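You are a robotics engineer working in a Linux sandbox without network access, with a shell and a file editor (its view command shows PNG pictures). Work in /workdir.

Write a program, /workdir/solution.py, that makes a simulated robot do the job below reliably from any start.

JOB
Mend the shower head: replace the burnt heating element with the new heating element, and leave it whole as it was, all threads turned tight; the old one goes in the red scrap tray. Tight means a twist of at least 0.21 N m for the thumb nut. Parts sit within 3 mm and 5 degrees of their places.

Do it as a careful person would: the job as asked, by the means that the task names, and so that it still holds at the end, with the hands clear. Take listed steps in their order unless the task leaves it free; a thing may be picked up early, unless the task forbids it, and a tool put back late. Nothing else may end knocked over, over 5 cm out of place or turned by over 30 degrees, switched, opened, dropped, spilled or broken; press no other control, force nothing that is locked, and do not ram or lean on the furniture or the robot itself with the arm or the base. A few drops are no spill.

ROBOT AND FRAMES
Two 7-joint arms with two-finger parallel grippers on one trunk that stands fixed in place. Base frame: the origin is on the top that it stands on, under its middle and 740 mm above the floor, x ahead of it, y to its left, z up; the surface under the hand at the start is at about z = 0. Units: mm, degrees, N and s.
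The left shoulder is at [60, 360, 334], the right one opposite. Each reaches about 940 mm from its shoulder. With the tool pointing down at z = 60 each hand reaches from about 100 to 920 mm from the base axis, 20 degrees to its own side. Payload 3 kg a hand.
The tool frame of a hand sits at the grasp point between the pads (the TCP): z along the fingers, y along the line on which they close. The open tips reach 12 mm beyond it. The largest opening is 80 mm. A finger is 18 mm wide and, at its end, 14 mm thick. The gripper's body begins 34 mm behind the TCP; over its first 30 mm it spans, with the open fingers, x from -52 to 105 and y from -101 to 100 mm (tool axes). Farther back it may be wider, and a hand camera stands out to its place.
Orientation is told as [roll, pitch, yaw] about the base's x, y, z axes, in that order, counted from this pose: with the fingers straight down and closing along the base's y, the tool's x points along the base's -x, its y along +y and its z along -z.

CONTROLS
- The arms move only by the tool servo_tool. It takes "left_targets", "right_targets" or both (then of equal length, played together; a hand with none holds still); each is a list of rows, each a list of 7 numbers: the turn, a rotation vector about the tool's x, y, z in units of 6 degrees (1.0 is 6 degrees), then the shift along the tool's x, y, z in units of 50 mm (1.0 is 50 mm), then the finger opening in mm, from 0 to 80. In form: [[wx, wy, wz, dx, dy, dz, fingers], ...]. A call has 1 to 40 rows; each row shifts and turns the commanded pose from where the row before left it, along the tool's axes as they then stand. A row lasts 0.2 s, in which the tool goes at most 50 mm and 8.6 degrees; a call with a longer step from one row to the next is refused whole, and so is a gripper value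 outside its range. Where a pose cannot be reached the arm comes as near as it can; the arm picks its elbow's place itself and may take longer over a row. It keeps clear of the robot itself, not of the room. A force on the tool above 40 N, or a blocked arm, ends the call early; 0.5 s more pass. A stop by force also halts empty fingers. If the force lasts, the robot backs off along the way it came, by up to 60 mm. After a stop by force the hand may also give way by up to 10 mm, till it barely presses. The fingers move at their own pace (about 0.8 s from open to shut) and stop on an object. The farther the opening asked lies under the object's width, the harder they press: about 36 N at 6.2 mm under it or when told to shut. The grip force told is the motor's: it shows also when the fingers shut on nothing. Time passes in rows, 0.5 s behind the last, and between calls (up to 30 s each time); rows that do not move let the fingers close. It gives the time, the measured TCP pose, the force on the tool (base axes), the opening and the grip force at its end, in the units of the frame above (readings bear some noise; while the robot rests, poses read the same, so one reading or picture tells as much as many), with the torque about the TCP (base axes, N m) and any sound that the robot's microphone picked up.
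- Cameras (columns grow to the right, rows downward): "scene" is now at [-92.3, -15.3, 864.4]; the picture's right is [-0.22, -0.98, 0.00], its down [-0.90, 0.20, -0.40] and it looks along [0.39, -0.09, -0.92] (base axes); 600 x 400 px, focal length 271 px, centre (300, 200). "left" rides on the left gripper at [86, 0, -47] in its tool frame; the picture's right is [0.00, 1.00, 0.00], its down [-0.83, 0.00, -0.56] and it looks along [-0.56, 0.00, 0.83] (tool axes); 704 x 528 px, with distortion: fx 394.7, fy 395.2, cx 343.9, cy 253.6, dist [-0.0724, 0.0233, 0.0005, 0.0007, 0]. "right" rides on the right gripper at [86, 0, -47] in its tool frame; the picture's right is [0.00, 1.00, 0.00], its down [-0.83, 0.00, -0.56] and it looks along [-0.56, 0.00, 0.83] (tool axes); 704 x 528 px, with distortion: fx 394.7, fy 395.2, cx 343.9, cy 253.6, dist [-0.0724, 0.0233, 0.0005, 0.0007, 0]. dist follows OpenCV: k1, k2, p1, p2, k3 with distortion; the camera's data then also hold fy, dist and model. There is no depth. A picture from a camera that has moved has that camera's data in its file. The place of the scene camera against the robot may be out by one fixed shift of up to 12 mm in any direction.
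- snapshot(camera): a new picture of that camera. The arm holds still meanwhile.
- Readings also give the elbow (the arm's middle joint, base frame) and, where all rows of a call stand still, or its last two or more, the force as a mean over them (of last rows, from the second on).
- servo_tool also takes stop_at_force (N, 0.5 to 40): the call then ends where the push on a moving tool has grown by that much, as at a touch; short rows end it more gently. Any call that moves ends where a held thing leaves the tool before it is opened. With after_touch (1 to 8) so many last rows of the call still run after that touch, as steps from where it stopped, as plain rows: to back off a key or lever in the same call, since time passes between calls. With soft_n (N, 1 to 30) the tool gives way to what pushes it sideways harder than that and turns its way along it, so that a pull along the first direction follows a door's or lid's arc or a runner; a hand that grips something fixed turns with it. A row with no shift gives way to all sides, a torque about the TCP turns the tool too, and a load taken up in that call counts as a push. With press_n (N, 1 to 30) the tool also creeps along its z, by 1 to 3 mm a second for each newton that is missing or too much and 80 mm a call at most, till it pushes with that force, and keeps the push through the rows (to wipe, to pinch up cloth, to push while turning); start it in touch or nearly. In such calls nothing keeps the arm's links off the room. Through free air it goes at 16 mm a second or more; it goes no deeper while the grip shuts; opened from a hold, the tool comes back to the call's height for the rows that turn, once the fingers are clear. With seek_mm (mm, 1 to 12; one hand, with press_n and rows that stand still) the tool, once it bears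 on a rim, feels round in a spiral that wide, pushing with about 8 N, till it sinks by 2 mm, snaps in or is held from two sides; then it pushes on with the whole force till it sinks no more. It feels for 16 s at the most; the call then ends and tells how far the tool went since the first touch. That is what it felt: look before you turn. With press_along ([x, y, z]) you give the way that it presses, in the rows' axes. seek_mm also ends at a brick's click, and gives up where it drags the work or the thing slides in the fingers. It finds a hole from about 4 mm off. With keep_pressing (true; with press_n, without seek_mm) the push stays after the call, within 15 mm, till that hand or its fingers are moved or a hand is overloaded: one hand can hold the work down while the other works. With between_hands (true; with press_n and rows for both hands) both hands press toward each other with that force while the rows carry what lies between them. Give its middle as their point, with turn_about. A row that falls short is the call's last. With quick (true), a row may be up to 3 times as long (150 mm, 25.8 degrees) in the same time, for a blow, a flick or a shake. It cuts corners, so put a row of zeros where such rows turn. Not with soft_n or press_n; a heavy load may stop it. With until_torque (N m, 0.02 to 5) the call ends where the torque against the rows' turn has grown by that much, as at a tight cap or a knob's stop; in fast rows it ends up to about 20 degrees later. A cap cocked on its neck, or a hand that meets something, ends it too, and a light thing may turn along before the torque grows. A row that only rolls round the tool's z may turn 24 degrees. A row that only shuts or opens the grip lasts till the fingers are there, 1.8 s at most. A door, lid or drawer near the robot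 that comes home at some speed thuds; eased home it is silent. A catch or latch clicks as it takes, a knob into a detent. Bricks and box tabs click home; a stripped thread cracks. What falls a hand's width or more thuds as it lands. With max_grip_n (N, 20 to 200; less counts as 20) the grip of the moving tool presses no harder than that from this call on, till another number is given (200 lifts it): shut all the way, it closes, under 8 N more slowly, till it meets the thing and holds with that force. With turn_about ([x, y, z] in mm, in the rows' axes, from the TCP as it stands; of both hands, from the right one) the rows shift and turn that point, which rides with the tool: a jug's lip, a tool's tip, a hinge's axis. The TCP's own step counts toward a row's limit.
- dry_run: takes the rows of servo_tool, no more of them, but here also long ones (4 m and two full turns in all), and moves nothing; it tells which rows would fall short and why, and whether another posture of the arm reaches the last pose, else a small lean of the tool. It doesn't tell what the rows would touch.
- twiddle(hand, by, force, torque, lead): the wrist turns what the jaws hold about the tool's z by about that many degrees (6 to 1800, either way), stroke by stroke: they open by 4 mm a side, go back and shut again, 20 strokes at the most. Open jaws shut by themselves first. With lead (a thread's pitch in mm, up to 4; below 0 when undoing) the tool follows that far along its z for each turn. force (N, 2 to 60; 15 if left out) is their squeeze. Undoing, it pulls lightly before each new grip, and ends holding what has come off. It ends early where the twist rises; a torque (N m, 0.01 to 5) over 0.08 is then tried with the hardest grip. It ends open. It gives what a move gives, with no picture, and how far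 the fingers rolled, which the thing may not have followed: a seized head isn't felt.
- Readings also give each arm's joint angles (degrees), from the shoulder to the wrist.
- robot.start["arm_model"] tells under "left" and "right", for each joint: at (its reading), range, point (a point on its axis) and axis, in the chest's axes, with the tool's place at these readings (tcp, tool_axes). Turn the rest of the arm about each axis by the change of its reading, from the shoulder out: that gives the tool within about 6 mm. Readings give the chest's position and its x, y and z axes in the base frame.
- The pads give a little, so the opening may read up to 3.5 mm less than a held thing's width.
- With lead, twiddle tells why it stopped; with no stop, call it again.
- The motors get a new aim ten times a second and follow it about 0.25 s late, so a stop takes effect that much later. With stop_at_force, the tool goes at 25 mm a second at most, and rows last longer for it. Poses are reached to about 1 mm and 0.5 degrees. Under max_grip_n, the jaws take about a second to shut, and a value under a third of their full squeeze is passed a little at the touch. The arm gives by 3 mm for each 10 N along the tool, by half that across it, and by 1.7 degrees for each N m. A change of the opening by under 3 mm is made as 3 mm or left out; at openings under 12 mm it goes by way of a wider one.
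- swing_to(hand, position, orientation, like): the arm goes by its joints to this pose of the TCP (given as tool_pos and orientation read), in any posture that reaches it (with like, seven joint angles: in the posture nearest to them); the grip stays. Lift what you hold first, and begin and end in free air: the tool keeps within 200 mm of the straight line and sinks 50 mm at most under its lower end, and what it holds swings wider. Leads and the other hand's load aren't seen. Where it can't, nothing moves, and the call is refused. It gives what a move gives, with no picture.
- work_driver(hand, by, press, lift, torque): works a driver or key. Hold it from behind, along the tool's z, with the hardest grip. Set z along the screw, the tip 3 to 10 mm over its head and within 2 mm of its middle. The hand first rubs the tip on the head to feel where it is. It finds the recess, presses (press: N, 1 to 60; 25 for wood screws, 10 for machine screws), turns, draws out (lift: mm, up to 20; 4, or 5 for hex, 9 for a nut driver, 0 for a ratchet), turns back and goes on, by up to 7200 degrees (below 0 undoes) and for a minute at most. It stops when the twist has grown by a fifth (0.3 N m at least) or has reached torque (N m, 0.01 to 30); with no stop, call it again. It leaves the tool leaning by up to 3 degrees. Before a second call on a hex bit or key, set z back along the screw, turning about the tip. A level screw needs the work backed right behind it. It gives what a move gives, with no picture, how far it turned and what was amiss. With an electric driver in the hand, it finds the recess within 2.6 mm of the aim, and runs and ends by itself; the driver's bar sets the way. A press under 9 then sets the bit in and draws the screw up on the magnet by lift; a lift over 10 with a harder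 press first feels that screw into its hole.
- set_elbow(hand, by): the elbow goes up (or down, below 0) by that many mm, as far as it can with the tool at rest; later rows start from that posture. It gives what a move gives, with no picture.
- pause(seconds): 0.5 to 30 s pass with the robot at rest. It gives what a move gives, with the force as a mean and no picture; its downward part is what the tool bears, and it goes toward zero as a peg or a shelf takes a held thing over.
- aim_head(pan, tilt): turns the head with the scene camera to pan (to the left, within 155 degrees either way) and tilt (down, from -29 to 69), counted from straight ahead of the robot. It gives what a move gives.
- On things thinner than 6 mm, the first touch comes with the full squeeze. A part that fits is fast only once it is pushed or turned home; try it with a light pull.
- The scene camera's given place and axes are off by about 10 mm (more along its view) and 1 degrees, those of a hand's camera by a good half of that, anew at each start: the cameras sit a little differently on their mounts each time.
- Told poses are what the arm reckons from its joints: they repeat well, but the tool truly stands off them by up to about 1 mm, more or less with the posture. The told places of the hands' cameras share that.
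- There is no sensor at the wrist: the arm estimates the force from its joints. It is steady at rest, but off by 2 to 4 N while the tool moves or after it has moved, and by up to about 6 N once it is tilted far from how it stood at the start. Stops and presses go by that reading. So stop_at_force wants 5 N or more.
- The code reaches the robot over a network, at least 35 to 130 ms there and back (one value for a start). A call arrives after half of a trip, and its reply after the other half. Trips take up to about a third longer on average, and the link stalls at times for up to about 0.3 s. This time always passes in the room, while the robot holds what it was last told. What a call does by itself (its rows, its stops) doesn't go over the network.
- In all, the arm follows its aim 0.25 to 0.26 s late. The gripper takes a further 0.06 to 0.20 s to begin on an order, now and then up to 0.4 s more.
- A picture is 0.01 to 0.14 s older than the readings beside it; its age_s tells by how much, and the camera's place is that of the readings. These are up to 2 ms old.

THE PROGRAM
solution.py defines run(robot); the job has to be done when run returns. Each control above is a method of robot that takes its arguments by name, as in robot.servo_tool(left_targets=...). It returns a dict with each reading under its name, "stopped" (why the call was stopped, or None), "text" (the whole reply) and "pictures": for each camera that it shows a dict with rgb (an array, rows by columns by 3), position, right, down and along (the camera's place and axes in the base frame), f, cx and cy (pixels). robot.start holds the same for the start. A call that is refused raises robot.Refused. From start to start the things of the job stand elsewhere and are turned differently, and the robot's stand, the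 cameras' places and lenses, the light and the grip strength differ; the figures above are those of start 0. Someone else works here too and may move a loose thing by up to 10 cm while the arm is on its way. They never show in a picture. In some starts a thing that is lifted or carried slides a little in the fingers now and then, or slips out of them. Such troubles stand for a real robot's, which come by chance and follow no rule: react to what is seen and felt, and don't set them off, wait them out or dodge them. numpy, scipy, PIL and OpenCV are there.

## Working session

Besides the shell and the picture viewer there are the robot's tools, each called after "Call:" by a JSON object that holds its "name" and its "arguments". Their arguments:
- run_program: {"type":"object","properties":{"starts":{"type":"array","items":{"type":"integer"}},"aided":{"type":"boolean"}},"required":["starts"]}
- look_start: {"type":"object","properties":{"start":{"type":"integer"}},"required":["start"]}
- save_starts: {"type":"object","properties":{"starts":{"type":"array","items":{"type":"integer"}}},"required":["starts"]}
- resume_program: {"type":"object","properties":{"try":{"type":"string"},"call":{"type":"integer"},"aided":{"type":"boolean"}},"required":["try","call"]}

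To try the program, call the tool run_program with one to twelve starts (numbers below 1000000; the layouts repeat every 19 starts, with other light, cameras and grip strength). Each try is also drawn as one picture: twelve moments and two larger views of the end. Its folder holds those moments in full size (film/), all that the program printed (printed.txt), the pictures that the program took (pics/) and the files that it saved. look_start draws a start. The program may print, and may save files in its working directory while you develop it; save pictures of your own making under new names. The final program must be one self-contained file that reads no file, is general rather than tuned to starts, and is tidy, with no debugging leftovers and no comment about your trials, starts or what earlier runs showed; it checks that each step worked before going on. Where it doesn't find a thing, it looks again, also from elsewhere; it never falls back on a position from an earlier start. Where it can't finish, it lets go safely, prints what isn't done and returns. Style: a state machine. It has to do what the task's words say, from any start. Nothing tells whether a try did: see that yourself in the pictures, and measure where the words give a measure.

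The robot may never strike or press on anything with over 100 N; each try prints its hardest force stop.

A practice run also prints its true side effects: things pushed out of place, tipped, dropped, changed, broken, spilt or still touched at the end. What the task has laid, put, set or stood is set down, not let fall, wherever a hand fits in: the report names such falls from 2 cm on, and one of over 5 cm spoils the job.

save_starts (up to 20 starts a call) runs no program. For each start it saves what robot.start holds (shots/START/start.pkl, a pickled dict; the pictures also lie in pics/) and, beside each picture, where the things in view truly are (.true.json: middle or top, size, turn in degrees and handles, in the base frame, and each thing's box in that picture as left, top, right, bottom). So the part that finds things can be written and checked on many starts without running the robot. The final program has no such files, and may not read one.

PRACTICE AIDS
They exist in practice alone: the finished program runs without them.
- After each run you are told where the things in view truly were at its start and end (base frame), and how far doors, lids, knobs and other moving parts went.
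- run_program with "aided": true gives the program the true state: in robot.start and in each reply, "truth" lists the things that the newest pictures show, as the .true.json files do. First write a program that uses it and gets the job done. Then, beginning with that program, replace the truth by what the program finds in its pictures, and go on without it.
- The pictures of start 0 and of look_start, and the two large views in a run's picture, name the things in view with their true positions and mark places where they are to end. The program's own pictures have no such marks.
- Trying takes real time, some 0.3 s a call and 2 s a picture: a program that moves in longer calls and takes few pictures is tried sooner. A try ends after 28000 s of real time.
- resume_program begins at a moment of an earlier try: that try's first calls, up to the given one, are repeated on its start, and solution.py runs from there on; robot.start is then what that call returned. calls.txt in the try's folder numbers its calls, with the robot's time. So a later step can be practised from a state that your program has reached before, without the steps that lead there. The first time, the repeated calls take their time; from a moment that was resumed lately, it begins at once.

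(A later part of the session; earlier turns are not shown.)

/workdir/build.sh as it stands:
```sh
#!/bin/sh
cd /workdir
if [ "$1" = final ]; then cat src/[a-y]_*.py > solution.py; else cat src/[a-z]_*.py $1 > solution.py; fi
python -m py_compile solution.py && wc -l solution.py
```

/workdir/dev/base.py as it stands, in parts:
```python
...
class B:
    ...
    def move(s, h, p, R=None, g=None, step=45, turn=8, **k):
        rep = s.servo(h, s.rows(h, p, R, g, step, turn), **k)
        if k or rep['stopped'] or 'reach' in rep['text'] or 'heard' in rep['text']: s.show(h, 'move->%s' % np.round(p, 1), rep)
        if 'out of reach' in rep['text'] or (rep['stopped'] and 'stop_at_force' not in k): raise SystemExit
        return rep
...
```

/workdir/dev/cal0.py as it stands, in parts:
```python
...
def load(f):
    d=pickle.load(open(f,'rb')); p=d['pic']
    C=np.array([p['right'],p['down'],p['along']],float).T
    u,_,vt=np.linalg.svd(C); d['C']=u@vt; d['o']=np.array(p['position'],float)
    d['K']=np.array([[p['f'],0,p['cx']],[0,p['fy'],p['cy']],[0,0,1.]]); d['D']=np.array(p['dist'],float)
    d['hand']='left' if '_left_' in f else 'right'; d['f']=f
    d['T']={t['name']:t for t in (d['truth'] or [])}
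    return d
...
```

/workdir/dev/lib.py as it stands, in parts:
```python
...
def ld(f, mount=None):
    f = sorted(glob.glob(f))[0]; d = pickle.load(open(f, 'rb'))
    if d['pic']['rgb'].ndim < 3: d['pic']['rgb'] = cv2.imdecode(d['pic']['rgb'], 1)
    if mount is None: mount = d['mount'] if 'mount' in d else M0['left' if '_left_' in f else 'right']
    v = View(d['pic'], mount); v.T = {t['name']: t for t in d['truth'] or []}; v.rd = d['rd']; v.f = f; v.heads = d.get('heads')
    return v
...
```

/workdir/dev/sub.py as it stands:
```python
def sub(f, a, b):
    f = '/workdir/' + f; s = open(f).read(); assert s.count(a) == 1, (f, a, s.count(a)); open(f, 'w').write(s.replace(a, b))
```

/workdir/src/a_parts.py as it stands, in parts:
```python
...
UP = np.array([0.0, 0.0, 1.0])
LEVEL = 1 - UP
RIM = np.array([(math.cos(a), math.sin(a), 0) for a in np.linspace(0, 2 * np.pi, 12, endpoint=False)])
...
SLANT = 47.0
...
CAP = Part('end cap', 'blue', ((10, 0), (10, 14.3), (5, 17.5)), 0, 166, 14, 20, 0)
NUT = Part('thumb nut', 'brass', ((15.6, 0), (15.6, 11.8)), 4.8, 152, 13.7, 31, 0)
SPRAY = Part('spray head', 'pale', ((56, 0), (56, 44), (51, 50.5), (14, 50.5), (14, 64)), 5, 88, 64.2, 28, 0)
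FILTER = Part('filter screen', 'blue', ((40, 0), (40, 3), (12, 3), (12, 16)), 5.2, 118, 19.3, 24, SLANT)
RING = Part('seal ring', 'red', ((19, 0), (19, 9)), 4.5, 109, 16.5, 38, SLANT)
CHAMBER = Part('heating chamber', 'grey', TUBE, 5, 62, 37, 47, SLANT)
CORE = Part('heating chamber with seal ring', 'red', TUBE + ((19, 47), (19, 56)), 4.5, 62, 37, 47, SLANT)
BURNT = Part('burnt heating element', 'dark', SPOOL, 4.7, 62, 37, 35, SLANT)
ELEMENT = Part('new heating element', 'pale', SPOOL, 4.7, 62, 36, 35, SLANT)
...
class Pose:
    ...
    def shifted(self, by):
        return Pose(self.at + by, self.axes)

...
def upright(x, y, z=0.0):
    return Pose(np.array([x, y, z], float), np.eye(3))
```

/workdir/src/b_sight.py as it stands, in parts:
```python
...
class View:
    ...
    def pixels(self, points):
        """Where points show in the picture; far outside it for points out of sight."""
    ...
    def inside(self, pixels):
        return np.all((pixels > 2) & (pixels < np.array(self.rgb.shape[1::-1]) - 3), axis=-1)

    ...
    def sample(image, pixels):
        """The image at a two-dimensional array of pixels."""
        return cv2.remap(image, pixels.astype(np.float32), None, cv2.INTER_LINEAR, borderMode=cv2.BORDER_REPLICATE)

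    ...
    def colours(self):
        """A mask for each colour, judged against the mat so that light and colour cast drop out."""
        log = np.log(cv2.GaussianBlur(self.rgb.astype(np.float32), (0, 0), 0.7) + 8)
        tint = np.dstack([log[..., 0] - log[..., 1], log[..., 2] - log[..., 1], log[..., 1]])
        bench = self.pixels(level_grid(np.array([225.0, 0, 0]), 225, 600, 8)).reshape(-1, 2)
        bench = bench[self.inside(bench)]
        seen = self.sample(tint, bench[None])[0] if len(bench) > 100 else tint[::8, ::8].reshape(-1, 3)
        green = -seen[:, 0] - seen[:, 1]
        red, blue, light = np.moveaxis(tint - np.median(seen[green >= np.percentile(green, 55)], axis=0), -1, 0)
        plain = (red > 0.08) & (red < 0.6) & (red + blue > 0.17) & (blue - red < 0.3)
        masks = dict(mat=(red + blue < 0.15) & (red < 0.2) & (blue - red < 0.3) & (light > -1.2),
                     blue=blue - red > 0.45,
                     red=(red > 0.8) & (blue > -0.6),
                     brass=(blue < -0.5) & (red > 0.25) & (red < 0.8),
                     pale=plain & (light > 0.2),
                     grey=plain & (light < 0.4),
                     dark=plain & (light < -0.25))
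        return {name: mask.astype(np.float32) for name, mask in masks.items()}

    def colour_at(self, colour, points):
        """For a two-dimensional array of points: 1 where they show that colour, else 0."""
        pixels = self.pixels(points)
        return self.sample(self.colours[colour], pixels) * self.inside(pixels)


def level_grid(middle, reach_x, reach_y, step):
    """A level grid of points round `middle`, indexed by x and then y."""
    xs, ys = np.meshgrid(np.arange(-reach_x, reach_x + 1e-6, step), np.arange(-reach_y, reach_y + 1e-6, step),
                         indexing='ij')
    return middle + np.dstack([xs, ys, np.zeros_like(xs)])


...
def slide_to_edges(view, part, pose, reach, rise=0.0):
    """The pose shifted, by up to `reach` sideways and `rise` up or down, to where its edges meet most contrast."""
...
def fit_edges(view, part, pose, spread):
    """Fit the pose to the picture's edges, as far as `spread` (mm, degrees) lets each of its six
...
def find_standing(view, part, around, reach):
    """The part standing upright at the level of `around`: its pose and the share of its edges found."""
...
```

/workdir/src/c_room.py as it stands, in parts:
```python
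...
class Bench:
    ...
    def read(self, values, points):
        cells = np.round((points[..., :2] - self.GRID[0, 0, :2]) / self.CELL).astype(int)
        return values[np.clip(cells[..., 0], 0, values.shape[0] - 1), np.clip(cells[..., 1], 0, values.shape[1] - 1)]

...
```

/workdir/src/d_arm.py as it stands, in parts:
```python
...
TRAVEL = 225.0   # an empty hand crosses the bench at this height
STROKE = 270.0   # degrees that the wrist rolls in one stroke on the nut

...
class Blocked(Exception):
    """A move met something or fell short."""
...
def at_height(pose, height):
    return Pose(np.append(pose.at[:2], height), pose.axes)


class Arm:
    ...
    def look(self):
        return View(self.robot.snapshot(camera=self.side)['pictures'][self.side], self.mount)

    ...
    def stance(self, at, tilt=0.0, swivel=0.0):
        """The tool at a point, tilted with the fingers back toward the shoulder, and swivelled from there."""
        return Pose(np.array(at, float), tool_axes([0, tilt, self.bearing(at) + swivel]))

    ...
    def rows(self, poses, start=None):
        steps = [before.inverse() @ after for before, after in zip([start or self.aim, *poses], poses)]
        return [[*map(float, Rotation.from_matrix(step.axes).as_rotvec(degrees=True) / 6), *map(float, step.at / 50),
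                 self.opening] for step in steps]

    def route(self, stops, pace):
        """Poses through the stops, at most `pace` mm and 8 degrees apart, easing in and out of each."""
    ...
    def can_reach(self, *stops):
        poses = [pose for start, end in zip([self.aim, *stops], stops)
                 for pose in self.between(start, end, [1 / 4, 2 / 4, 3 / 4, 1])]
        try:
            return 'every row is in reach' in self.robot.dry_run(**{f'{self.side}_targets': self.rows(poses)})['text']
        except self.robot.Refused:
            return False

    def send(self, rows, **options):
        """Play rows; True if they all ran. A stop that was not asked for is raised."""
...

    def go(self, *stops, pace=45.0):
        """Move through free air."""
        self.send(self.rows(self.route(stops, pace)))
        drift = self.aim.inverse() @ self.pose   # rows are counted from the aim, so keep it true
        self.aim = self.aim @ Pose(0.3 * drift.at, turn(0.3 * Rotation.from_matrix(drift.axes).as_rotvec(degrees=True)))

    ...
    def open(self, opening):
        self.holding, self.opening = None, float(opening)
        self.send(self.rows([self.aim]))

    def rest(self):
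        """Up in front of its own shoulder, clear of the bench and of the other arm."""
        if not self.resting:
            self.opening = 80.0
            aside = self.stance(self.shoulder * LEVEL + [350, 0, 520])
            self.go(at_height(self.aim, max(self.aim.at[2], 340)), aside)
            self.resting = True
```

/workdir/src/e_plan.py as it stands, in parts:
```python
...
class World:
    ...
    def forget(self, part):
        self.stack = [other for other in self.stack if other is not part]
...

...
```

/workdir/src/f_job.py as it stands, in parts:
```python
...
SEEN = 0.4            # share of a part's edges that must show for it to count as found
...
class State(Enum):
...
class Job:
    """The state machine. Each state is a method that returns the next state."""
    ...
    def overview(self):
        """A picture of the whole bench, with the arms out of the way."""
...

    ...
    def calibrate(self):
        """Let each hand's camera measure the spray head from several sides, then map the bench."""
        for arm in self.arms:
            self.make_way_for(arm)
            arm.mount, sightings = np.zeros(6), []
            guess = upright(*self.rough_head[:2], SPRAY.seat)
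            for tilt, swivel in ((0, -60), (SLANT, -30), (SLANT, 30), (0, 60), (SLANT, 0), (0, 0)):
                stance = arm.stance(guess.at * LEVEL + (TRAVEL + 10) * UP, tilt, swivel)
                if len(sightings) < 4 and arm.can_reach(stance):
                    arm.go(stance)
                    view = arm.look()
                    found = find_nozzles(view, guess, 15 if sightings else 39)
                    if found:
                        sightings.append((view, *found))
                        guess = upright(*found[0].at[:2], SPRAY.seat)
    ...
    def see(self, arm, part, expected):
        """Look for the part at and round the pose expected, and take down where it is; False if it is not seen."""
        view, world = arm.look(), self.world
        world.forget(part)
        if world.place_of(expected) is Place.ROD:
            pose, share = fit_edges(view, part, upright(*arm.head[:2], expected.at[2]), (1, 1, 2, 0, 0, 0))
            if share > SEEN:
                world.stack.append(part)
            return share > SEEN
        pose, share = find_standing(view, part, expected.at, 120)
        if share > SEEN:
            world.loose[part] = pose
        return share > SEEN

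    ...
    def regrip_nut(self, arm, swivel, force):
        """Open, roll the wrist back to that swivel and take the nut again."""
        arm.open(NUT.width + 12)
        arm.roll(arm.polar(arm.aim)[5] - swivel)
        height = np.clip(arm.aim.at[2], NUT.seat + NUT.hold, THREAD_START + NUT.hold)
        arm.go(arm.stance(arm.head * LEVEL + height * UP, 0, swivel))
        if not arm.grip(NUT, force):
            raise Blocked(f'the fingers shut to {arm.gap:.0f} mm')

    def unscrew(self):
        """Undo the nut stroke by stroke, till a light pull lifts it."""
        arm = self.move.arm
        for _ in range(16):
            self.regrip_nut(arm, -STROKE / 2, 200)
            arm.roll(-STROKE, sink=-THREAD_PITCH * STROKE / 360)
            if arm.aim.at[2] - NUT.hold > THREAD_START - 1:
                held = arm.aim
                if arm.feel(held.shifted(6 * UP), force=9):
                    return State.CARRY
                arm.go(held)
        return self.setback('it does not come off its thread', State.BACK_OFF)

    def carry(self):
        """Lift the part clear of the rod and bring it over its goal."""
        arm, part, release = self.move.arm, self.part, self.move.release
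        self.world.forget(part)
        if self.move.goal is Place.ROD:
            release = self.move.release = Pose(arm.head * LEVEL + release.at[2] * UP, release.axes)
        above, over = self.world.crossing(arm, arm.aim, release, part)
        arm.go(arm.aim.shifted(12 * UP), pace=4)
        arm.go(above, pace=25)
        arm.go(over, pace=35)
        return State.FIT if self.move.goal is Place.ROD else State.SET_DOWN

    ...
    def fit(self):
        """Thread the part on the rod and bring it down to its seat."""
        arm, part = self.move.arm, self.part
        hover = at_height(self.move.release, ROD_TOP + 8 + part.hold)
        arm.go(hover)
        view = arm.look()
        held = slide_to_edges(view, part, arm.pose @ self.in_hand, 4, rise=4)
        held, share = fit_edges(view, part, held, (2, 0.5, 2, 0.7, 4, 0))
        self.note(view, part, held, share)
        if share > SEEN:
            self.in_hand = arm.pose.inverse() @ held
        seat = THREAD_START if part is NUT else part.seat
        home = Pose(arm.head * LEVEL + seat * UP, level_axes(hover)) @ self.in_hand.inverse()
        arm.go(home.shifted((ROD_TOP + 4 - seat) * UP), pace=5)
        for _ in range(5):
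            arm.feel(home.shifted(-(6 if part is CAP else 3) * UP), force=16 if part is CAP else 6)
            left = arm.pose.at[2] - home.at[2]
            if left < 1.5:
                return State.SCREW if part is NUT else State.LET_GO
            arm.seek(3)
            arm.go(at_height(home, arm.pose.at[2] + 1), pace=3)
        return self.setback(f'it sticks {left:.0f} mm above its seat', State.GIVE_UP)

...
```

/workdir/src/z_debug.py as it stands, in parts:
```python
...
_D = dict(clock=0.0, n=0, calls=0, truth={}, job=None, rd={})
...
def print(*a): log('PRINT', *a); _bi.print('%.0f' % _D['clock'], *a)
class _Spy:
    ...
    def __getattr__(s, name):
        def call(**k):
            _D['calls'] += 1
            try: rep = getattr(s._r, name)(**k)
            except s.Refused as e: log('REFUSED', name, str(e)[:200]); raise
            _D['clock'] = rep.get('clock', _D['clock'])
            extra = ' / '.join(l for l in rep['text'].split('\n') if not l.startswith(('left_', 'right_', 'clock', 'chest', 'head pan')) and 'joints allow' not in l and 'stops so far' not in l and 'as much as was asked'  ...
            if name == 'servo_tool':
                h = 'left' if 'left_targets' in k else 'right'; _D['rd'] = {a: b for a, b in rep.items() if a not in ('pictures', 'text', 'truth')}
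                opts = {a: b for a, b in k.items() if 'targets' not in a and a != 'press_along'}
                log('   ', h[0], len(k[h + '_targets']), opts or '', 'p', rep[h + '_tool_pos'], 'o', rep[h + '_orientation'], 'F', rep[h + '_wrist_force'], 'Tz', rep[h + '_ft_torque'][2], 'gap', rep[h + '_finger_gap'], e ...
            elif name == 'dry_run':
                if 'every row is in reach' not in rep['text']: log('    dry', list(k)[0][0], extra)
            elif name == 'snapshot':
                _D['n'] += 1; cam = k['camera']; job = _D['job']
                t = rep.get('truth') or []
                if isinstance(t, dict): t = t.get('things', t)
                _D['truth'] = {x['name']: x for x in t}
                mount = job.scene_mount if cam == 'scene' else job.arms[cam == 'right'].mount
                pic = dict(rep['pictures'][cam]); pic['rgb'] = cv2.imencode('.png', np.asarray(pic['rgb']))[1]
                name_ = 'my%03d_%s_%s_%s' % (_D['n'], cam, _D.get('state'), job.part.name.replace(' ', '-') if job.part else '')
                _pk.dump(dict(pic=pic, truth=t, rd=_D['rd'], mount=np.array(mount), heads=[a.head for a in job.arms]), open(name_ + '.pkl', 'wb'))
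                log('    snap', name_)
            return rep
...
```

View /workdir/view/b.png

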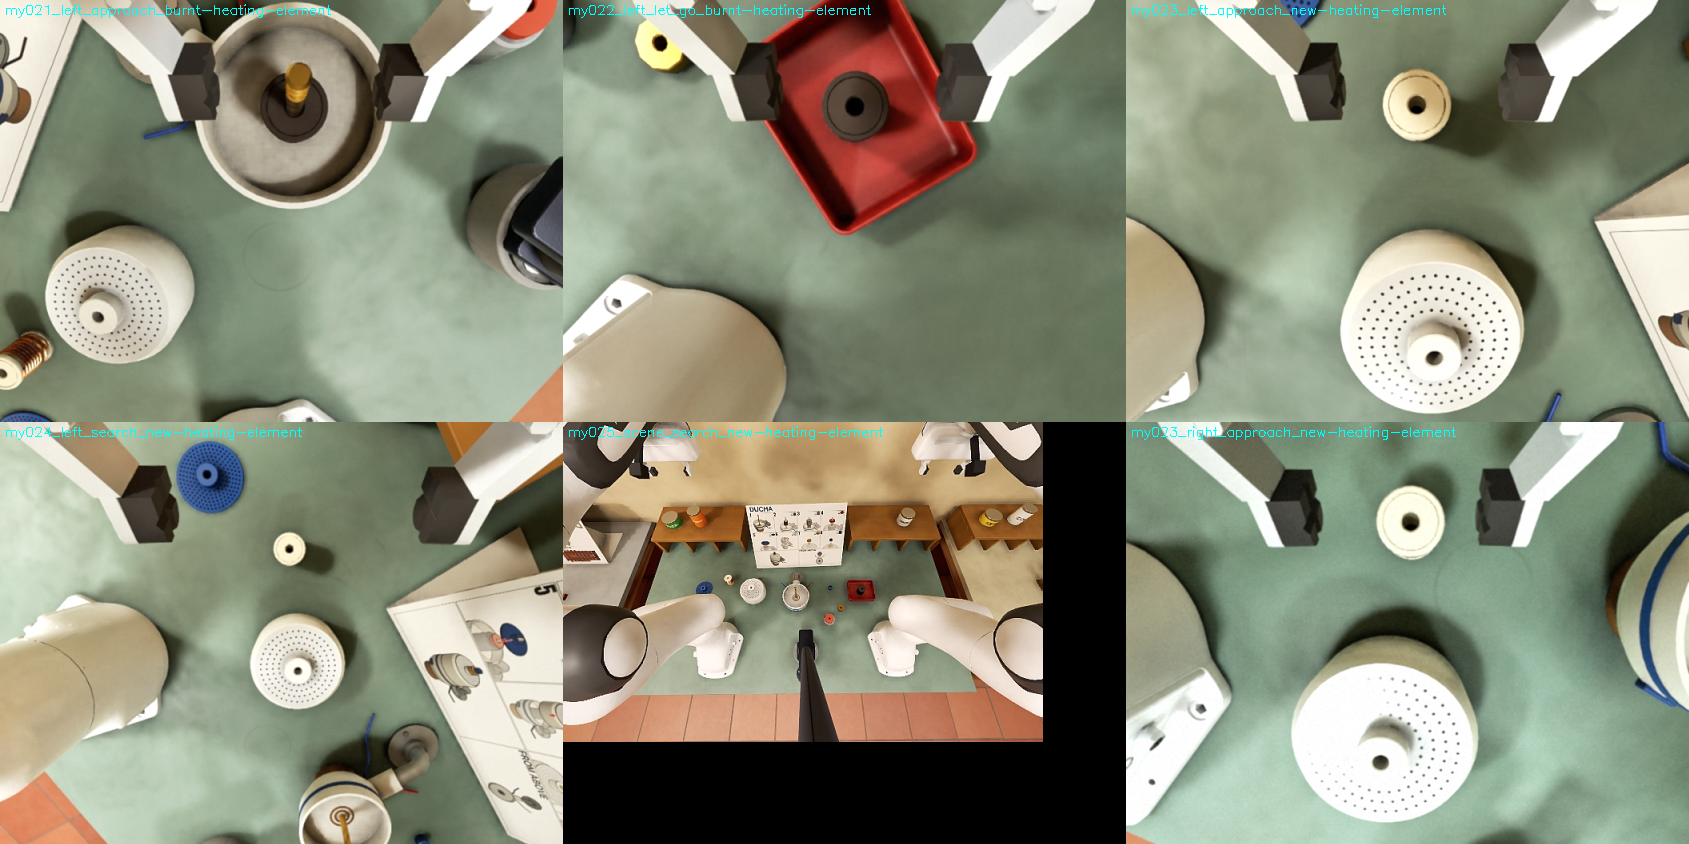

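```bash
cd /workdir; cat > dev/t7.py <<'EOF'
exec(open('dev/lib.py').read())
import sys
def tint(v):
    log = np.log(cv2.GaussianBlur(v.rgb.astype(np.float32), (0, 0), 0.7) + 8)
    t = np.dstack([log[..., 0] - log[..., 1], log[..., 2] - log[..., 1], log[..., 1]])
    bench = v.pixels(level_grid(np.array([225.0, 0, 0]), 225, 600, 8)).reshape(-1, 2); bench = bench[v.inside(bench)]
    seen = v.sample(t, bench[None])[0] if len(bench) > 100 else t[::8, ::8].reshape(-1, 3)
    g = -seen[:, 0] - seen[:, 1]
    return (t - np.median(seen[g >= np.percentile(g, 55)], axis=0)).astype(np.float32)
P={'heating element':(ELEMENT,11,42),'burnt heating element':(BURNT,11,42),'end cap':(CAP,3,17),'thumb nut':(NUT,10,12),'spray head':(SPRAY,9,64),'filter screen':(FILTER,8.5,16),'seal ring':(RING,12,9),'heating chamber':(CHAMBER,21,47)}
out={n:[] for n in P}
for f in sorted(sum((glob.glob(g) for g in sys.argv[1:]),[])):
    v=ld(f); t=tint(v)
    for n,(p,r,h) in P.items():
        if n in v.T and v.T[n]['tilt']<3 and v.T[n]['foot_top_z'][0]<6:
            c=np.array(v.T[n]['centre'])*LEVEL+(v.T[n]['foot_top_z'][0]+h)*UP; px=v.pixels(c+r*RIM)
            if v.inside(px).all(): out[n].append([*np.median(v.sample(t,px[None])[0],axis=0), v.colour_at(p.colour,(c+r*RIM)[None]).mean()])
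for n,a in out.items():
    a=np.array(a)
    if len(a): print(n,len(a),'p5',np.percentile(a,5,axis=0),'p50',np.percentile(a,50,axis=0),'p95',np.percentile(a,95,axis=0))
print(np.array(out['heating element']))
EOF
python dev/t7.py 'runs/030_start*/my*.pkl'; python - <<'EOF'
import pickle,glob
for f in sorted(glob.glob('/workdir/runs/030_start0/my0*.pkl'))[14:]:
    d=pickle.load(open(f,'rb')); print(f[-50:], [(t['name'][:6],t['centre']) for t in d['truth'] if t['name'] in('spray head','heating element')])
EOF
```

```text
heating element 37 p5 [ 0.1  -0.    0.21  0.34] p50 [0.15 0.07 0.54 0.97] p95 [0.19 0.17 0.59 1.  ]
burnt heating element 4 p5 [ 0.28 -0.01 -0.91  0.84] p50 [ 0.31  0.02 -0.69  1.  ] p95 [ 0.35  0.03 -0.51  1.  ]
end cap 13 p5 [-0.3   0.43 -0.8   0.73] p50 [-0.22  0.58 -0.47  1.  ] p95 [-0.09  0.67  0.12  1.  ]
thumb nut 9 p5 [ 0.12 -1.03 -0.27  0.13] p50 [ 0.5  -0.94 -0.09  1.  ] p95 [0.54 0.03 0.6  1.  ]
spray head 11 p5 [0.1  0.11 0.5  1.  ] p50 [0.13 0.15 0.57 1.  ] p95 [0.18 0.2  0.69 1.  ]
filter screen 6 p5 [-0.36  0.57 -0.36  1.  ] p50 [-0.32  0.65 -0.25  1.  ] p95 [-0.19  0.77  0.    1.  ]
heating chamber 6 p5 [ 0.17 -0.05 -0.39  0.33] p50 [ 0.26  0.05 -0.24  0.58] p95 [0.31 0.14 0.16 0.82]
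[[ 0.18  0.04  0.34  0.6 ]
 [ 0.18  0.09  0.58  1.  ]
 [ 0.18  0.08  0.53  1.  ]
 [ 0.19  0.09  0.59  1.  ]
 [ 0.19  0.1   0.59  1.  ]
 [ 0.18  0.06  0.12  0.  ]
 [ 0.15  0.03  0.19  0.39]
 [ 0.18  0.04  0.33  0.59]
 [ 0.18  0.08  0.54  1.  ]
 [ 0.18  0.09  0.55  1.  ]
 [ 0.18  0.08  0.53  1.  ]
 [ 0.22 -0.03  0.44  0.64]
 [ 0.19  0.08  0.51  1.  ]
 [ 0.12  0.    0.31  0.54]
 [ 0.12  0.08  0.54  0.96]
 [ 0.11  0.02  0.35  0.55]
 [ 0.14  0.07  0.54  0.97]
 [ 0.14  0.06  0.56  1.  ]
 [ 0.1   0.08  0.56  1.  ]
 [ 0.13  0.06  0.52  1.  ]
 [ 0.17 -0.03  0.46  0.15]
 [ 0.13  0.06  0.59  1.  ]
 [ 0.15  0.05  0.64  0.98]
 [ 0.17  0.04  0.56  0.99]
 [ 0.09  0.16  0.58  1.  ]
 [ 0.15  0.06  0.5   1.  ]
 [ 0.15  0.08  0.59  0.79]
 [ 0.17  0.04  0.52  0.58]
 [ 0.14  0.04  0.41  0.62]
 [ 0.12  0.04  0.22  0.44]
 [ 0.16  0.06  0.57  0.99]
 [ 0.11  0.17  0.58  0.9 ]
 [ 0.12  0.08  0.21  0.58]
 [ 0.11  0.18  0.58  0.92]
 [ 0.11  0.17  0.59  0.93]
 [ 0.14  0.09  0.59  0.67]
 [ 0.13  0.08  0.53  1.  ]]
uns/030_start0/my015_right_approach_spray-head.pkl [('heatin', [227.0, 206.0, 21.0]), ('spray ', [270.0, 40.0, 120.0])]
/runs/030_start0/my016_right_let_go_spray-head.pkl [('heatin', [227.0, 206.0, 21.0]), ('spray ', [110.0, 160.0, 32.0])]
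/030_start0/my017_right_approach_filter-screen.pkl [('heatin', [227.0, 206.0, 21.0]), ('spray ', [110.0, 160.0, 32.0])]
ns/030_start0/my018_right_let_go_filter-screen.pkl [('heatin', [227.0, 206.0, 21.0]), ('spray ', [110.0, 160.0, 32.0])]
_right_approach_heating-chamber-with-seal-ring.pkl [('heatin', [227.0, 206.0, 21.0]), ('spray ', [110.0, 160.0, 32.0])]
20_right_let_go_heating-chamber-with-seal-ring.pkl [('heatin', [227.0, 206.0, 21.0]), ('spray ', [110.0, 160.0, 32.0])]
rt0/my021_right_approach_burnt-heating-element.pkl [('heatin', [227.0, 206.0, 21.0]), ('spray ', [110.0, 160.0, 32.0])]
tart0/my022_right_let_go_burnt-heating-element.pkl [('heatin', [227.0, 206.0, 21.0]), ('spray ', [110.0, 160.0, 32.0])]
tart0/my023_right_approach_new-heating-element.pkl [('heatin', [227.0, 206.0, 21.0]), ('spray ', [110.0, 160.0, 32.0])]
```

```bash
cd /workdir; python - <<'EOF'
exec(open('dev/sub.py').read())
sub('src/b_sight.py', '''        masks = dict(mat=(red + blue < 0.15) & (red < 0.2) & (blue - red < 0.3) & (light > -1.2),
''', '''        pale = (red > 0.05) & (red < 0.6) & (red + blue + 0.4 * light > 0.25) & (blue - red < 0.3) & (light > 0.1)
        masks = dict(mat=(red + blue < 0.15) & (red < 0.2) & (blue - red < 0.3) & (light > -1.2) & ~pale,
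''')
sub('src/b_sight.py', "pale=plain & (light > 0.2),", "pale=pale,")
sub('src/d_arm.py', '''    def go(self, *stops, pace=45.0):
        """Move through free air."""
        self.send(self.rows(self.route(stops, pace)))
''', '''    def slide(self, *stops, pace):
        """Move without feeling for a touch."""
        self.send(self.rows(self.route(stops, pace)))

    def go(self, *stops, pace=45.0):
        """Move to a pose in free air."""
        self.slide(*stops, pace=pace)
''')
sub('src/d_arm.py', '''            aside = self.stance(self.shoulder * LEVEL + [350, 0, 520])
            self.go(at_height(self.aim, max(self.aim.at[2], 340)), aside)
''', '''            aside = self.stance(self.shoulder * LEVEL + [320, 0, 540])
            above = at_height(self.aim, max(self.aim.at[2], TRAVEL))
            self.go(*([above, aside] if self.can_reach(above, aside) else [above]))
            self.reply = self.robot.swing_to(hand=self.side, position=aside.at.tolist(), orientation=[0, 0, 0],
                                             like=REST_POSTURE)
            self.aim = aside
''')
sub('src/d_arm.py', "STROKE = 270.0 ", "REST_POSTURE = [0, -40, 0, 126, 0, 94, 0]   # joint angles with the elbow straight back\nSTROKE = 270.0 ")
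sub('src/f_job.py', "((0, -60), (SLANT, -30), (SLANT, 30), (0, 60), (SLANT, 0), (0, 0))", "((0, -125), (SLANT, -35), (SLANT, 35), (0, 125), (0, 60), (SLANT, 0), (0, -60))")
sub('src/f_job.py', '''            raise Blocked(f'the fingers shut to {arm.gap:.0f} mm')
''', '''            raise Blocked(f'the fingers shut to {arm.gap:.0f} mm')
        arm.head = arm.head + 0.3 * (arm.pose.at - arm.head) * LEVEL   # the nut draws the jaws to the true axis
''')
sub('src/f_job.py', "                arm.go(held)\n", "                arm.slide(held, pace=4)\n")
sub('src/f_job.py', '''        arm.go(arm.aim.shifted(12 * UP), pace=4)
        arm.go(above, pace=25)
''', '''        arm.slide(arm.aim.shifted(12 * UP), pace=4)
        arm.go(above, pace=25)
''')
sub('src/f_job.py', "            arm.go(at_height(home, arm.pose.at[2] + 1), pace=3)", "            arm.slide(at_height(home, arm.pose.at[2] + 1), pace=3)")
sub('src/f_job.py', '''        pose, share = find_standing(view, part, expected.at, 120)
''', '''        pose, share = fit_edges(view, part, slide_to_edges(view, part, expected, 12), (3, 3, 0, 0, 0, 0))
        if share < SEEN:
            pose, share = find_standing(view, part, expected.at, 120)
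''')
sub('src/z_debug.py', "            elif name == 'dry_run':", "            elif name == 'swing_to':\n                h = k['hand']; log('    swing', h[0], rep[h + '_tool_pos'], rep[h + '_joint angles'], extra)\n            elif name == 'dry_run':")
EOF
cat > dev/x_stats.py <<'EOF'

def _search(self):
    _D['state'] = 'search'; log('SEARCH', self.part.name)
    arm, part, w = self.move.arm, self.part, self.world
    arm.open(80); self.robot.pause(seconds=2)
    arm.go(at_height(arm.aim, max(arm.aim.at[2], TRAVEL))); arm.look(); seen = dict(_D['truth'])
    self.overview(); seen.update(_D['truth'])
    t = seen.get({ELEMENT: 'heating element', CORE: 'heating chamber'}.get(part, part.name))
    print('  true', t and (t['centre'], t['tilt'], t['foot_top_z']), seen.get('seal ring', {}).get('centre') if part is CORE else '')
    w.forget(part)
    if t and t['tilt'] < 3 and t['foot_top_z'][0] < 5: w.loose[part] = upright(*t['centre'][:2], t['foot_top_z'][0])
    elif t and t['tilt'] < 5 and abs(t['foot_top_z'][0] - part.seat) < 2: w.stack.append(part)
    else:
        if t:
            c = np.array(t['centre'])
            for a in w.arms:
                for sw in (-100, 0, 100):
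                    p = a.stance(c * LEVEL + 215 * UP, 0, sw)
                    if a.can_reach(p): a.go(p); a.look()
                a.rest()
        if part is BURNT: w.loose[BURNT] = w.tray
        else: w.mended.remove(part)
    return State.CHOOSE
Job.search = _search
EOF
./build.sh dev/x_stats.py
```

```text
1215 solution.py
```

Call:
{"name": "run_program", "arguments": {"starts": [1,2,3,4,5,6,7,8,9,10,12,13], "aided": true}}

```text
start 1: the program ran to its end; ended at 597 s after 314 calls; force stops 0; side effects: du nut is still touched; picture: runs/031_start1/film.png
truly, at the start (base frame, mm): heating element middle [209.0, 197.0, 21.0], turned 29.0 degrees; spray head middle [270.0, 90.0, 120.0], turned -90.0 degrees; thumb nut middle [270.0, 90.0, 158.0], turned -90.0 degrees; end cap middle [270.0, 90.0, 175.0], turned -90.0 degrees; scrap top [320.0, -210.0, 4.0], turned -90.0 degrees; washer tin middle [640.0, 550.0, 159.0], turned -90.0 degrees; shower leaflet middle [610.0, 81.0, 133.0], turned -100.0 degrees; putty tin middle [640.0, -430.0, 146.0], turned -90.0 degrees
truly, at the end (base frame, mm): filter screen middle [270.0, 90.0, 126.0], turned 106.0 degrees; spray head middle [270.0, 90.0, 120.0], turned -93.0 degrees; thumb nut middle [268.0, 84.0, 182.0], turned 42.0 degrees; burnt heating element middle [314.0, -209.0, 25.0], turned -34.0 degrees; scrap top [320.0, -210.0, 4.0], turned -90.0 degrees; shower leaflet middle [610.0, 81.0, 133.0], turned -100.0 degrees; red scrap tray middle [320.0, -210.0, 14.0], turned -90.0 degrees
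246 heating chamber with seal ring: it is not where it was
258   true ([271.0, 90.0, 86.0], 0, [62.0, 109.0]) [271.0, 90.0, 114.0]
597 thumb nut: it sticks 14 mm above its seat
597 Not done: thumb nut: it sticks 14 mm above its seat

start 2: the program ran to its end; ended at 650 s after 395 calls; force stops 1, the hardest at 40 N; side effects: none; picture: runs/031_start2/film.png
truly, at the start (base frame, mm): heating element middle [328.0, 359.0, 21.0], turned -144.0 degrees; spray head middle [220.0, 40.0, 120.0], turned -90.0 degrees; thumb nut middle [220.0, 40.0, 158.0], turned -90.0 degrees; end cap middle [220.0, 40.0, 175.0], turned -90.0 degrees; scrap top [270.0, -260.0, 4.0], turned -90.0 degrees; washer tin middle [590.0, 500.0, 159.0], turned -90.0 degrees; shower leaflet middle [501.0, 31.0, 133.0], turned -88.0 degrees; grease tin middle [590.0, 630.0, 139.0], turned -90.0 degrees; putty tin middle [590.0, -480.0, 146.0], turned -90.0 degrees
truly, at the end (base frame, mm): spray head middle [220.0, 40.0, 120.0], turned -136.0 degrees; thumb nut middle [220.0, 40.0, 158.0], turned -52.0 degrees; end cap middle [220.0, 40.0, 176.0], turned -90.0 degrees; burnt heating element middle [264.0, -256.0, 25.0], turned -31.0 degrees; scrap top [270.0, -260.0, 4.0], turned -90.0 degrees
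650 The shower head is mended.

start 3: the program ran to its end; ended at 451 s after 281 calls; force stops 0; side effects: du screen is still touched; picture: runs/031_start3/film.png
truly, at the start (base frame, mm): heating element middle [384.0, 307.0, 21.0], turned 61.0 degrees; spray head middle [220.0, 40.0, 120.0], turned -90.0 degrees; thumb nut middle [220.0, 40.0, 158.0], turned -90.0 degrees; end cap middle [220.0, 40.0, 175.0], turned -90.0 degrees; scrap top [270.0, -260.0, 4.0], turned -90.0 degrees; washer tin middle [590.0, 500.0, 159.0], turned -90.0 degrees; shower leaflet middle [517.0, 11.0, 133.0], turned -84.0 degrees; putty tin middle [590.0, -480.0, 146.0], turned -90.0 degrees
truly, at the end (base frame, mm): heating chamber middle [220.0, 40.0, 86.0], turned -79.0 degrees; seal ring middle [221.0, 40.0, 114.0], turned -79.0 degrees; filter screen middle [211.0, 240.0, 22.0], turned -140.0 degrees; thumb nut middle [255.0, 256.0, 15.0], turned 53.0 degrees; end cap middle [90.0, 119.0, 9.0], turned -57.0 degrees; burnt heating element middle [262.0, -255.0, 25.0], turned 6.0 degrees; scrap top [270.0, -260.0, 4.0], turned -90.0 degrees; shower leaflet middle [517.0, 11.0, 133.0], turned -84.0 degrees
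195 thumb nut: it slipped out of the fingers
207   true ([254.0, 255.0, 15.0], 90, [-6.0, 36.0]) 
451 filter screen: the fingers met something on the way down
451 Not done: filter screen: the fingers met something on the way down

start 4: the program ran to its end; ended at 299 s after 201 calls; force stops 0; side effects: none; picture: runs/031_start4/film.png
truly, at the start (base frame, mm): heating element middle [170.0, 170.0, 21.0], turned 4.0 degrees; spray head middle [270.0, 40.0, 120.0], turned -90.0 degrees; thumb nut middle [270.0, 40.0, 158.0], turned -90.0 degrees; end cap middle [270.0, 40.0, 175.0], turned -90.0 degrees; scrap top [320.0, -260.0, 4.0], turned -90.0 degrees; putty tin middle [640.0, -480.0, 146.0], turned -90.0 degrees; washer tin middle [640.0, 500.0, 159.0], turned -90.0 degrees; shower leaflet middle [596.0, 24.0, 133.0], turned -79.0 degrees; red scrap tray middle [320.0, -260.0, 14.0], turned -90.0 degrees
truly, at the end (base frame, mm): heating element middle [170.0, 170.0, 21.0], turned 4.0 degrees; heating chamber middle [190.0, -159.0, 24.0], turned -96.0 degrees; seal ring middle [190.0, -159.0, 52.0], turned -96.0 degrees; filter screen middle [391.0, 200.0, 8.0], turned -20.0 degrees; spray head middle [431.0, -80.0, 32.0], turned -131.0 degrees; thumb nut middle [232.0, 299.0, 6.0], turned 113.0 degrees; end cap middle [432.0, -200.0, 9.0], turned -129.0 degrees; burnt heating element middle [312.0, -265.0, 25.0], turned -128.0 degrees; scrap top [320.0, -260.0, 4.0], turned -90.0 degrees; shower leaflet middle [596.0, 24.0, 133.0], turned -79.0 degrees
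298 new heating element: the fingers met something on the way down
298 Not done: new heating element: the fingers met something on the way down

start 5: the program ran to its end; ended at 638 s after 403 calls; force stops 0; side effects: none; picture: runs/031_start5/film.png
truly, at the start (base frame, mm): heating element middle [302.0, 185.0, 21.0], turned -169.0 degrees; spray head middle [220.0, 40.0, 120.0], turned -90.0 degrees; thumb nut middle [220.0, 40.0, 158.0], turned -90.0 degrees; end cap middle [220.0, 40.0, 175.0], turned -90.0 degrees; scrap top [270.0, -260.0, 4.0], turned -90.0 degrees; putty tin middle [590.0, -480.0, 146.0], turned -90.0 degrees; shower leaflet middle [537.0, 51.0, 133.0], turned -92.0 degrees; washer tin middle [590.0, 500.0, 159.0], turned -90.0 degrees
truly, at the end (base frame, mm): filter screen middle [219.0, 40.0, 126.0], turned -87.0 degrees; spray head middle [220.0, 40.0, 120.0], turned -123.0 degrees; thumb nut middle [220.0, 40.0, 158.0], turned 23.0 degrees; end cap middle [220.0, 40.0, 175.0], turned -85.0 degrees; burnt heating element middle [264.0, -264.0, 25.0], turned 7.0 degrees; scrap top [270.0, -260.0, 4.0], turned -90.0 degrees
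638 The shower head is mended.

start 6: the program ran to its end; ended at 192 s after 112 calls; force stops 0; side effects: du nut is still touched; picture: runs/031_start6/film.png
truly, at the start (base frame, mm): heating element middle [250.0, -211.0, 21.0], turned -38.0 degrees; spray head middle [270.0, -110.0, 120.0], turned -90.0 degrees; thumb nut middle [270.0, -110.0, 158.0], turned -90.0 degrees; end cap middle [270.0, -110.0, 175.0], turned -90.0 degrees; scrap top [320.0, -410.0, 4.0], turned -90.0 degrees; shower leaflet middle [585.0, -109.0, 133.0], turned -83.0 degrees; putty tin middle [640.0, -630.0, 146.0], turned -90.0 degrees
truly, at the end (base frame, mm): heating element middle [250.0, -211.0, 21.0], turned -38.0 degrees; spray head middle [270.0, -110.0, 120.0], turned -90.0 degrees; thumb nut middle [163.0, -163.0, 192.0], turned 77.0 degrees; scrap top [320.0, -410.0, 4.0], turned -90.0 degrees; red scrap tray middle [320.0, -410.0, 14.0], turned -90.0 degrees; shower leaflet middle [585.0, -109.0, 133.0], turned -83.0 degrees
192 thumb nut: a pose is out of reach
192 Not done: thumb nut: a pose is out of reach

start 7: the program ran to its end; ended at 388 s after 368 calls; force stops 0; side effects: none; picture: runs/031_start7/film.png
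truly, at the start (base frame, mm): heating element middle [84.0, 168.0, 21.0], turned 29.0 degrees; spray head middle [270.0, 90.0, 120.0], turned -90.0 degrees; thumb nut middle [270.0, 90.0, 158.0], turned -90.0 degrees; end cap middle [270.0, 90.0, 175.0], turned -90.0 degrees; scrap top [320.0, -210.0, 4.0], turned -90.0 degrees; washer tin middle [640.0, 550.0, 159.0], turned -90.0 degrees; putty tin middle [640.0, -430.0, 146.0], turned -90.0 degrees; shower leaflet middle [543.0, 102.0, 133.0], turned -97.0 degrees; grease tin middle [640.0, 680.0, 139.0], turned -90.0 degrees
truly, at the end (base frame, mm): heating element middle [150.0, 200.0, 21.0], turned 44.0 degrees; heating chamber middle [171.0, -40.0, 24.0], turned -124.0 degrees; seal ring middle [171.0, -40.0, 52.0], turned -124.0 degrees; filter screen middle [309.0, 380.0, 8.0], turned -3.0 degrees; spray head middle [429.0, -360.0, 32.0], turned -157.0 degrees; thumb nut middle [311.0, -78.0, 6.0], turned -65.0 degrees; end cap middle [230.0, 279.0, 9.0], turned -35.0 degrees; burnt heating element middle [309.0, -208.0, 25.0], turned 115.0 degrees; scrap top [320.0, -210.0, 4.0], turned -90.0 degrees; shower leaflet middle [543.0, 102.0, 133.0], turned -97.0 degrees
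388 new heating element: a pose is out of reach
388 Not done: new heating element: a pose is out of reach

start 8: the program ran to its end; ended at 193 s after 117 calls; force stops 0; side effects: du nut is still touched; picture: runs/031_start8/film.png
truly, at the start (base frame, mm): heating element middle [428.0, 202.0, 21.0], turned 119.0 degrees; spray head middle [270.0, -60.0, 120.0], turned -90.0 degrees; thumb nut middle [270.0, -60.0, 158.0], turned -90.0 degrees; end cap middle [270.0, -60.0, 175.0], turned -90.0 degrees; scrap top [320.0, -360.0, 4.0], turned -90.0 degrees; washer tin middle [640.0, 400.0, 159.0], turned -90.0 degrees; shower leaflet middle [573.0, -92.0, 133.0], turned -91.0 degrees
truly, at the end (base frame, mm): heating element middle [428.0, 202.0, 21.0], turned 119.0 degrees; spray head middle [270.0, -60.0, 120.0], turned -90.0 degrees; thumb nut middle [217.0, -226.0, 192.0], turned 21.0 degrees; end cap middle [169.0, 160.0, 9.0], turned -67.0 degrees; scrap top [320.0, -360.0, 4.0], turned -90.0 degrees; red scrap tray middle [320.0, -360.0, 14.0], turned -90.0 degrees; shower leaflet middle [573.0, -92.0, 133.0], turned -91.0 degrees
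193 thumb nut: a pose is out of reach
193 Not done: thumb nut: a pose is out of reach

start 9: the program ran to its end; ended at 559 s after 350 calls; force stops 0; side effects: none; picture: runs/031_start9/film.png
truly, at the start (base frame, mm): heating element middle [319.0, 299.0, 21.0], turned 25.0 degrees; spray head middle [220.0, 40.0, 120.0], turned -90.0 degrees; thumb nut middle [220.0, 40.0, 158.0], turned -90.0 degrees; end cap middle [220.0, 40.0, 175.0], turned -90.0 degrees; scrap top [270.0, -260.0, 4.0], turned -90.0 degrees; shower leaflet middle [529.0, 11.0, 133.0], turned -92.0 degrees; washer tin middle [590.0, 500.0, 159.0], turned -90.0 degrees; putty tin middle [590.0, -480.0, 146.0], turned -90.0 degrees
truly, at the end (base frame, mm): filter screen middle [219.0, 40.0, 126.0], turned -89.0 degrees; spray head middle [221.0, 40.0, 120.0], turned -89.0 degrees; thumb nut middle [220.0, 40.0, 158.0], turned 12.0 degrees; end cap middle [220.0, 40.0, 175.0], turned -155.0 degrees; burnt heating element middle [261.0, -258.0, 25.0], turned 12.0 degrees; scrap top [270.0, -260.0, 4.0], turned -90.0 degrees
559 The shower head is mended.

start 10: the program ran to its end; ended at 474 s after 269 calls; force stops 0; side effects: none; picture: runs/031_start10/film.png
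truly, at the start (base frame, mm): heating element middle [333.0, 197.0, 21.0], turned -104.0 degrees; spray head middle [270.0, 40.0, 120.0], turned -90.0 degrees; thumb nut middle [270.0, 40.0, 158.0], turned -90.0 degrees; end cap middle [270.0, 40.0, 175.0], turned -90.0 degrees; scrap top [320.0, -260.0, 4.0], turned -90.0 degrees; washer tin middle [640.0, 500.0, 159.0], turned -90.0 degrees; shower leaflet middle [608.0, 37.0, 133.0], turned -84.0 degrees; putty tin middle [640.0, -480.0, 146.0], turned -90.0 degrees
truly, at the end (base frame, mm): heating element middle [270.0, 39.0, 83.0], turned -165.0 degrees; filter screen middle [269.0, 40.0, 126.0], turned -98.0 degrees; spray head middle [381.0, -75.0, 32.0], turned -123.0 degrees; thumb nut middle [170.0, 178.0, 6.0], turned -34.0 degrees; end cap middle [211.0, 240.0, 9.0], turned -47.0 degrees; burnt heating element middle [318.0, -261.0, 25.0], turned -136.0 degrees; scrap top [320.0, -260.0, 4.0], turned -90.0 degrees; red scrap tray middle [320.0, -260.0, 14.0], turned -90.0 degrees; shower leaflet middle [608.0, 37.0, 133.0], turned -84.0 degrees
304 burnt heating element: it slipped out of the fingers
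316   true ([270.0, 40.0, 83.0], 0, [62.0, 104.0]) 
474 spray head: the fingers shut to 0 mm
474 Not done: spray head: the fingers shut to 0 mm

start 12: the program ran to its end; ended at 587 s after 356 calls; force stops 0; side effects: none; picture: runs/031_start12/film.png
truly, at the start (base frame, mm): heating element middle [96.0, 147.0, 21.0], turned -9.0 degrees; spray head middle [270.0, -210.0, 120.0], turned -90.0 degrees; thumb nut middle [270.0, -210.0, 158.0], turned -90.0 degrees; end cap middle [270.0, -210.0, 175.0], turned -90.0 degrees; scrap top [320.0, -510.0, 4.0], turned -90.0 degrees; washer tin middle [640.0, 250.0, 159.0], turned -90.0 degrees; shower leaflet middle [590.0, -189.0, 133.0], turned -100.0 degrees; red scrap tray middle [320.0, -510.0, 14.0], turned -90.0 degrees
truly, at the end (base frame, mm): spray head middle [270.0, -210.0, 120.0], turned -142.0 degrees; thumb nut middle [270.0, -210.0, 158.0], turned 33.0 degrees; end cap middle [270.0, -210.0, 176.0], turned -92.0 degrees; burnt heating element middle [309.0, -506.0, 25.0], turned -156.0 degrees; scrap top [320.0, -510.0, 4.0], turned -90.0 degrees
587 The shower head is mended.

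start 13: the program ran to its end; ended at 406 s after 222 calls; force stops 0; side effects: du chamber is still touched; picture: runs/031_start13/film.png
truly, at the start (base frame, mm): heating element middle [384.0, 290.0, 21.0], turned -13.0 degrees; spray head middle [270.0, -10.0, 120.0], turned -90.0 degrees; thumb nut middle [270.0, -10.0, 158.0], turned -90.0 degrees; end cap middle [270.0, -10.0, 175.0], turned -90.0 degrees; scrap top [320.0, -310.0, 4.0], turned -90.0 degrees; washer tin middle [640.0, 450.0, 159.0], turned -90.0 degrees; putty tin middle [640.0, -530.0, 146.0], turned -90.0 degrees; shower leaflet middle [560.0, -9.0, 133.0], turned -92.0 degrees; red scrap tray middle [320.0, -310.0, 14.0], turned -90.0 degrees; grease tin middle [640.0, 580.0, 139.0], turned -90.0 degrees
truly, at the end (base frame, mm): heating chamber middle [271.0, -10.0, 86.0], turned -90.0 degrees; seal ring middle [271.0, -10.0, 114.0], turned -92.0 degrees; filter screen middle [190.0, -201.0, 8.0], turned -33.0 degrees; spray head middle [430.0, -480.0, 32.0], turned -175.0 degrees; thumb nut middle [270.0, 202.0, 6.0], turned 47.0 degrees; end cap middle [370.0, 179.0, 9.0], turned -119.0 degrees; burnt heating element middle [316.0, -312.0, 25.0], turned 26.0 degrees; scrap top [320.0, -310.0, 4.0], turned -90.0 degrees; shower leaflet middle [560.0, -9.0, 133.0], turned -92.0 degrees; red scrap tray middle [320.0, -310.0, 14.0], turned -90.0 degrees
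406 heating chamber with seal ring: it sticks 2 mm above its seat
406 Not done: heating chamber with seal ring: it sticks 2 mm above its seat
```

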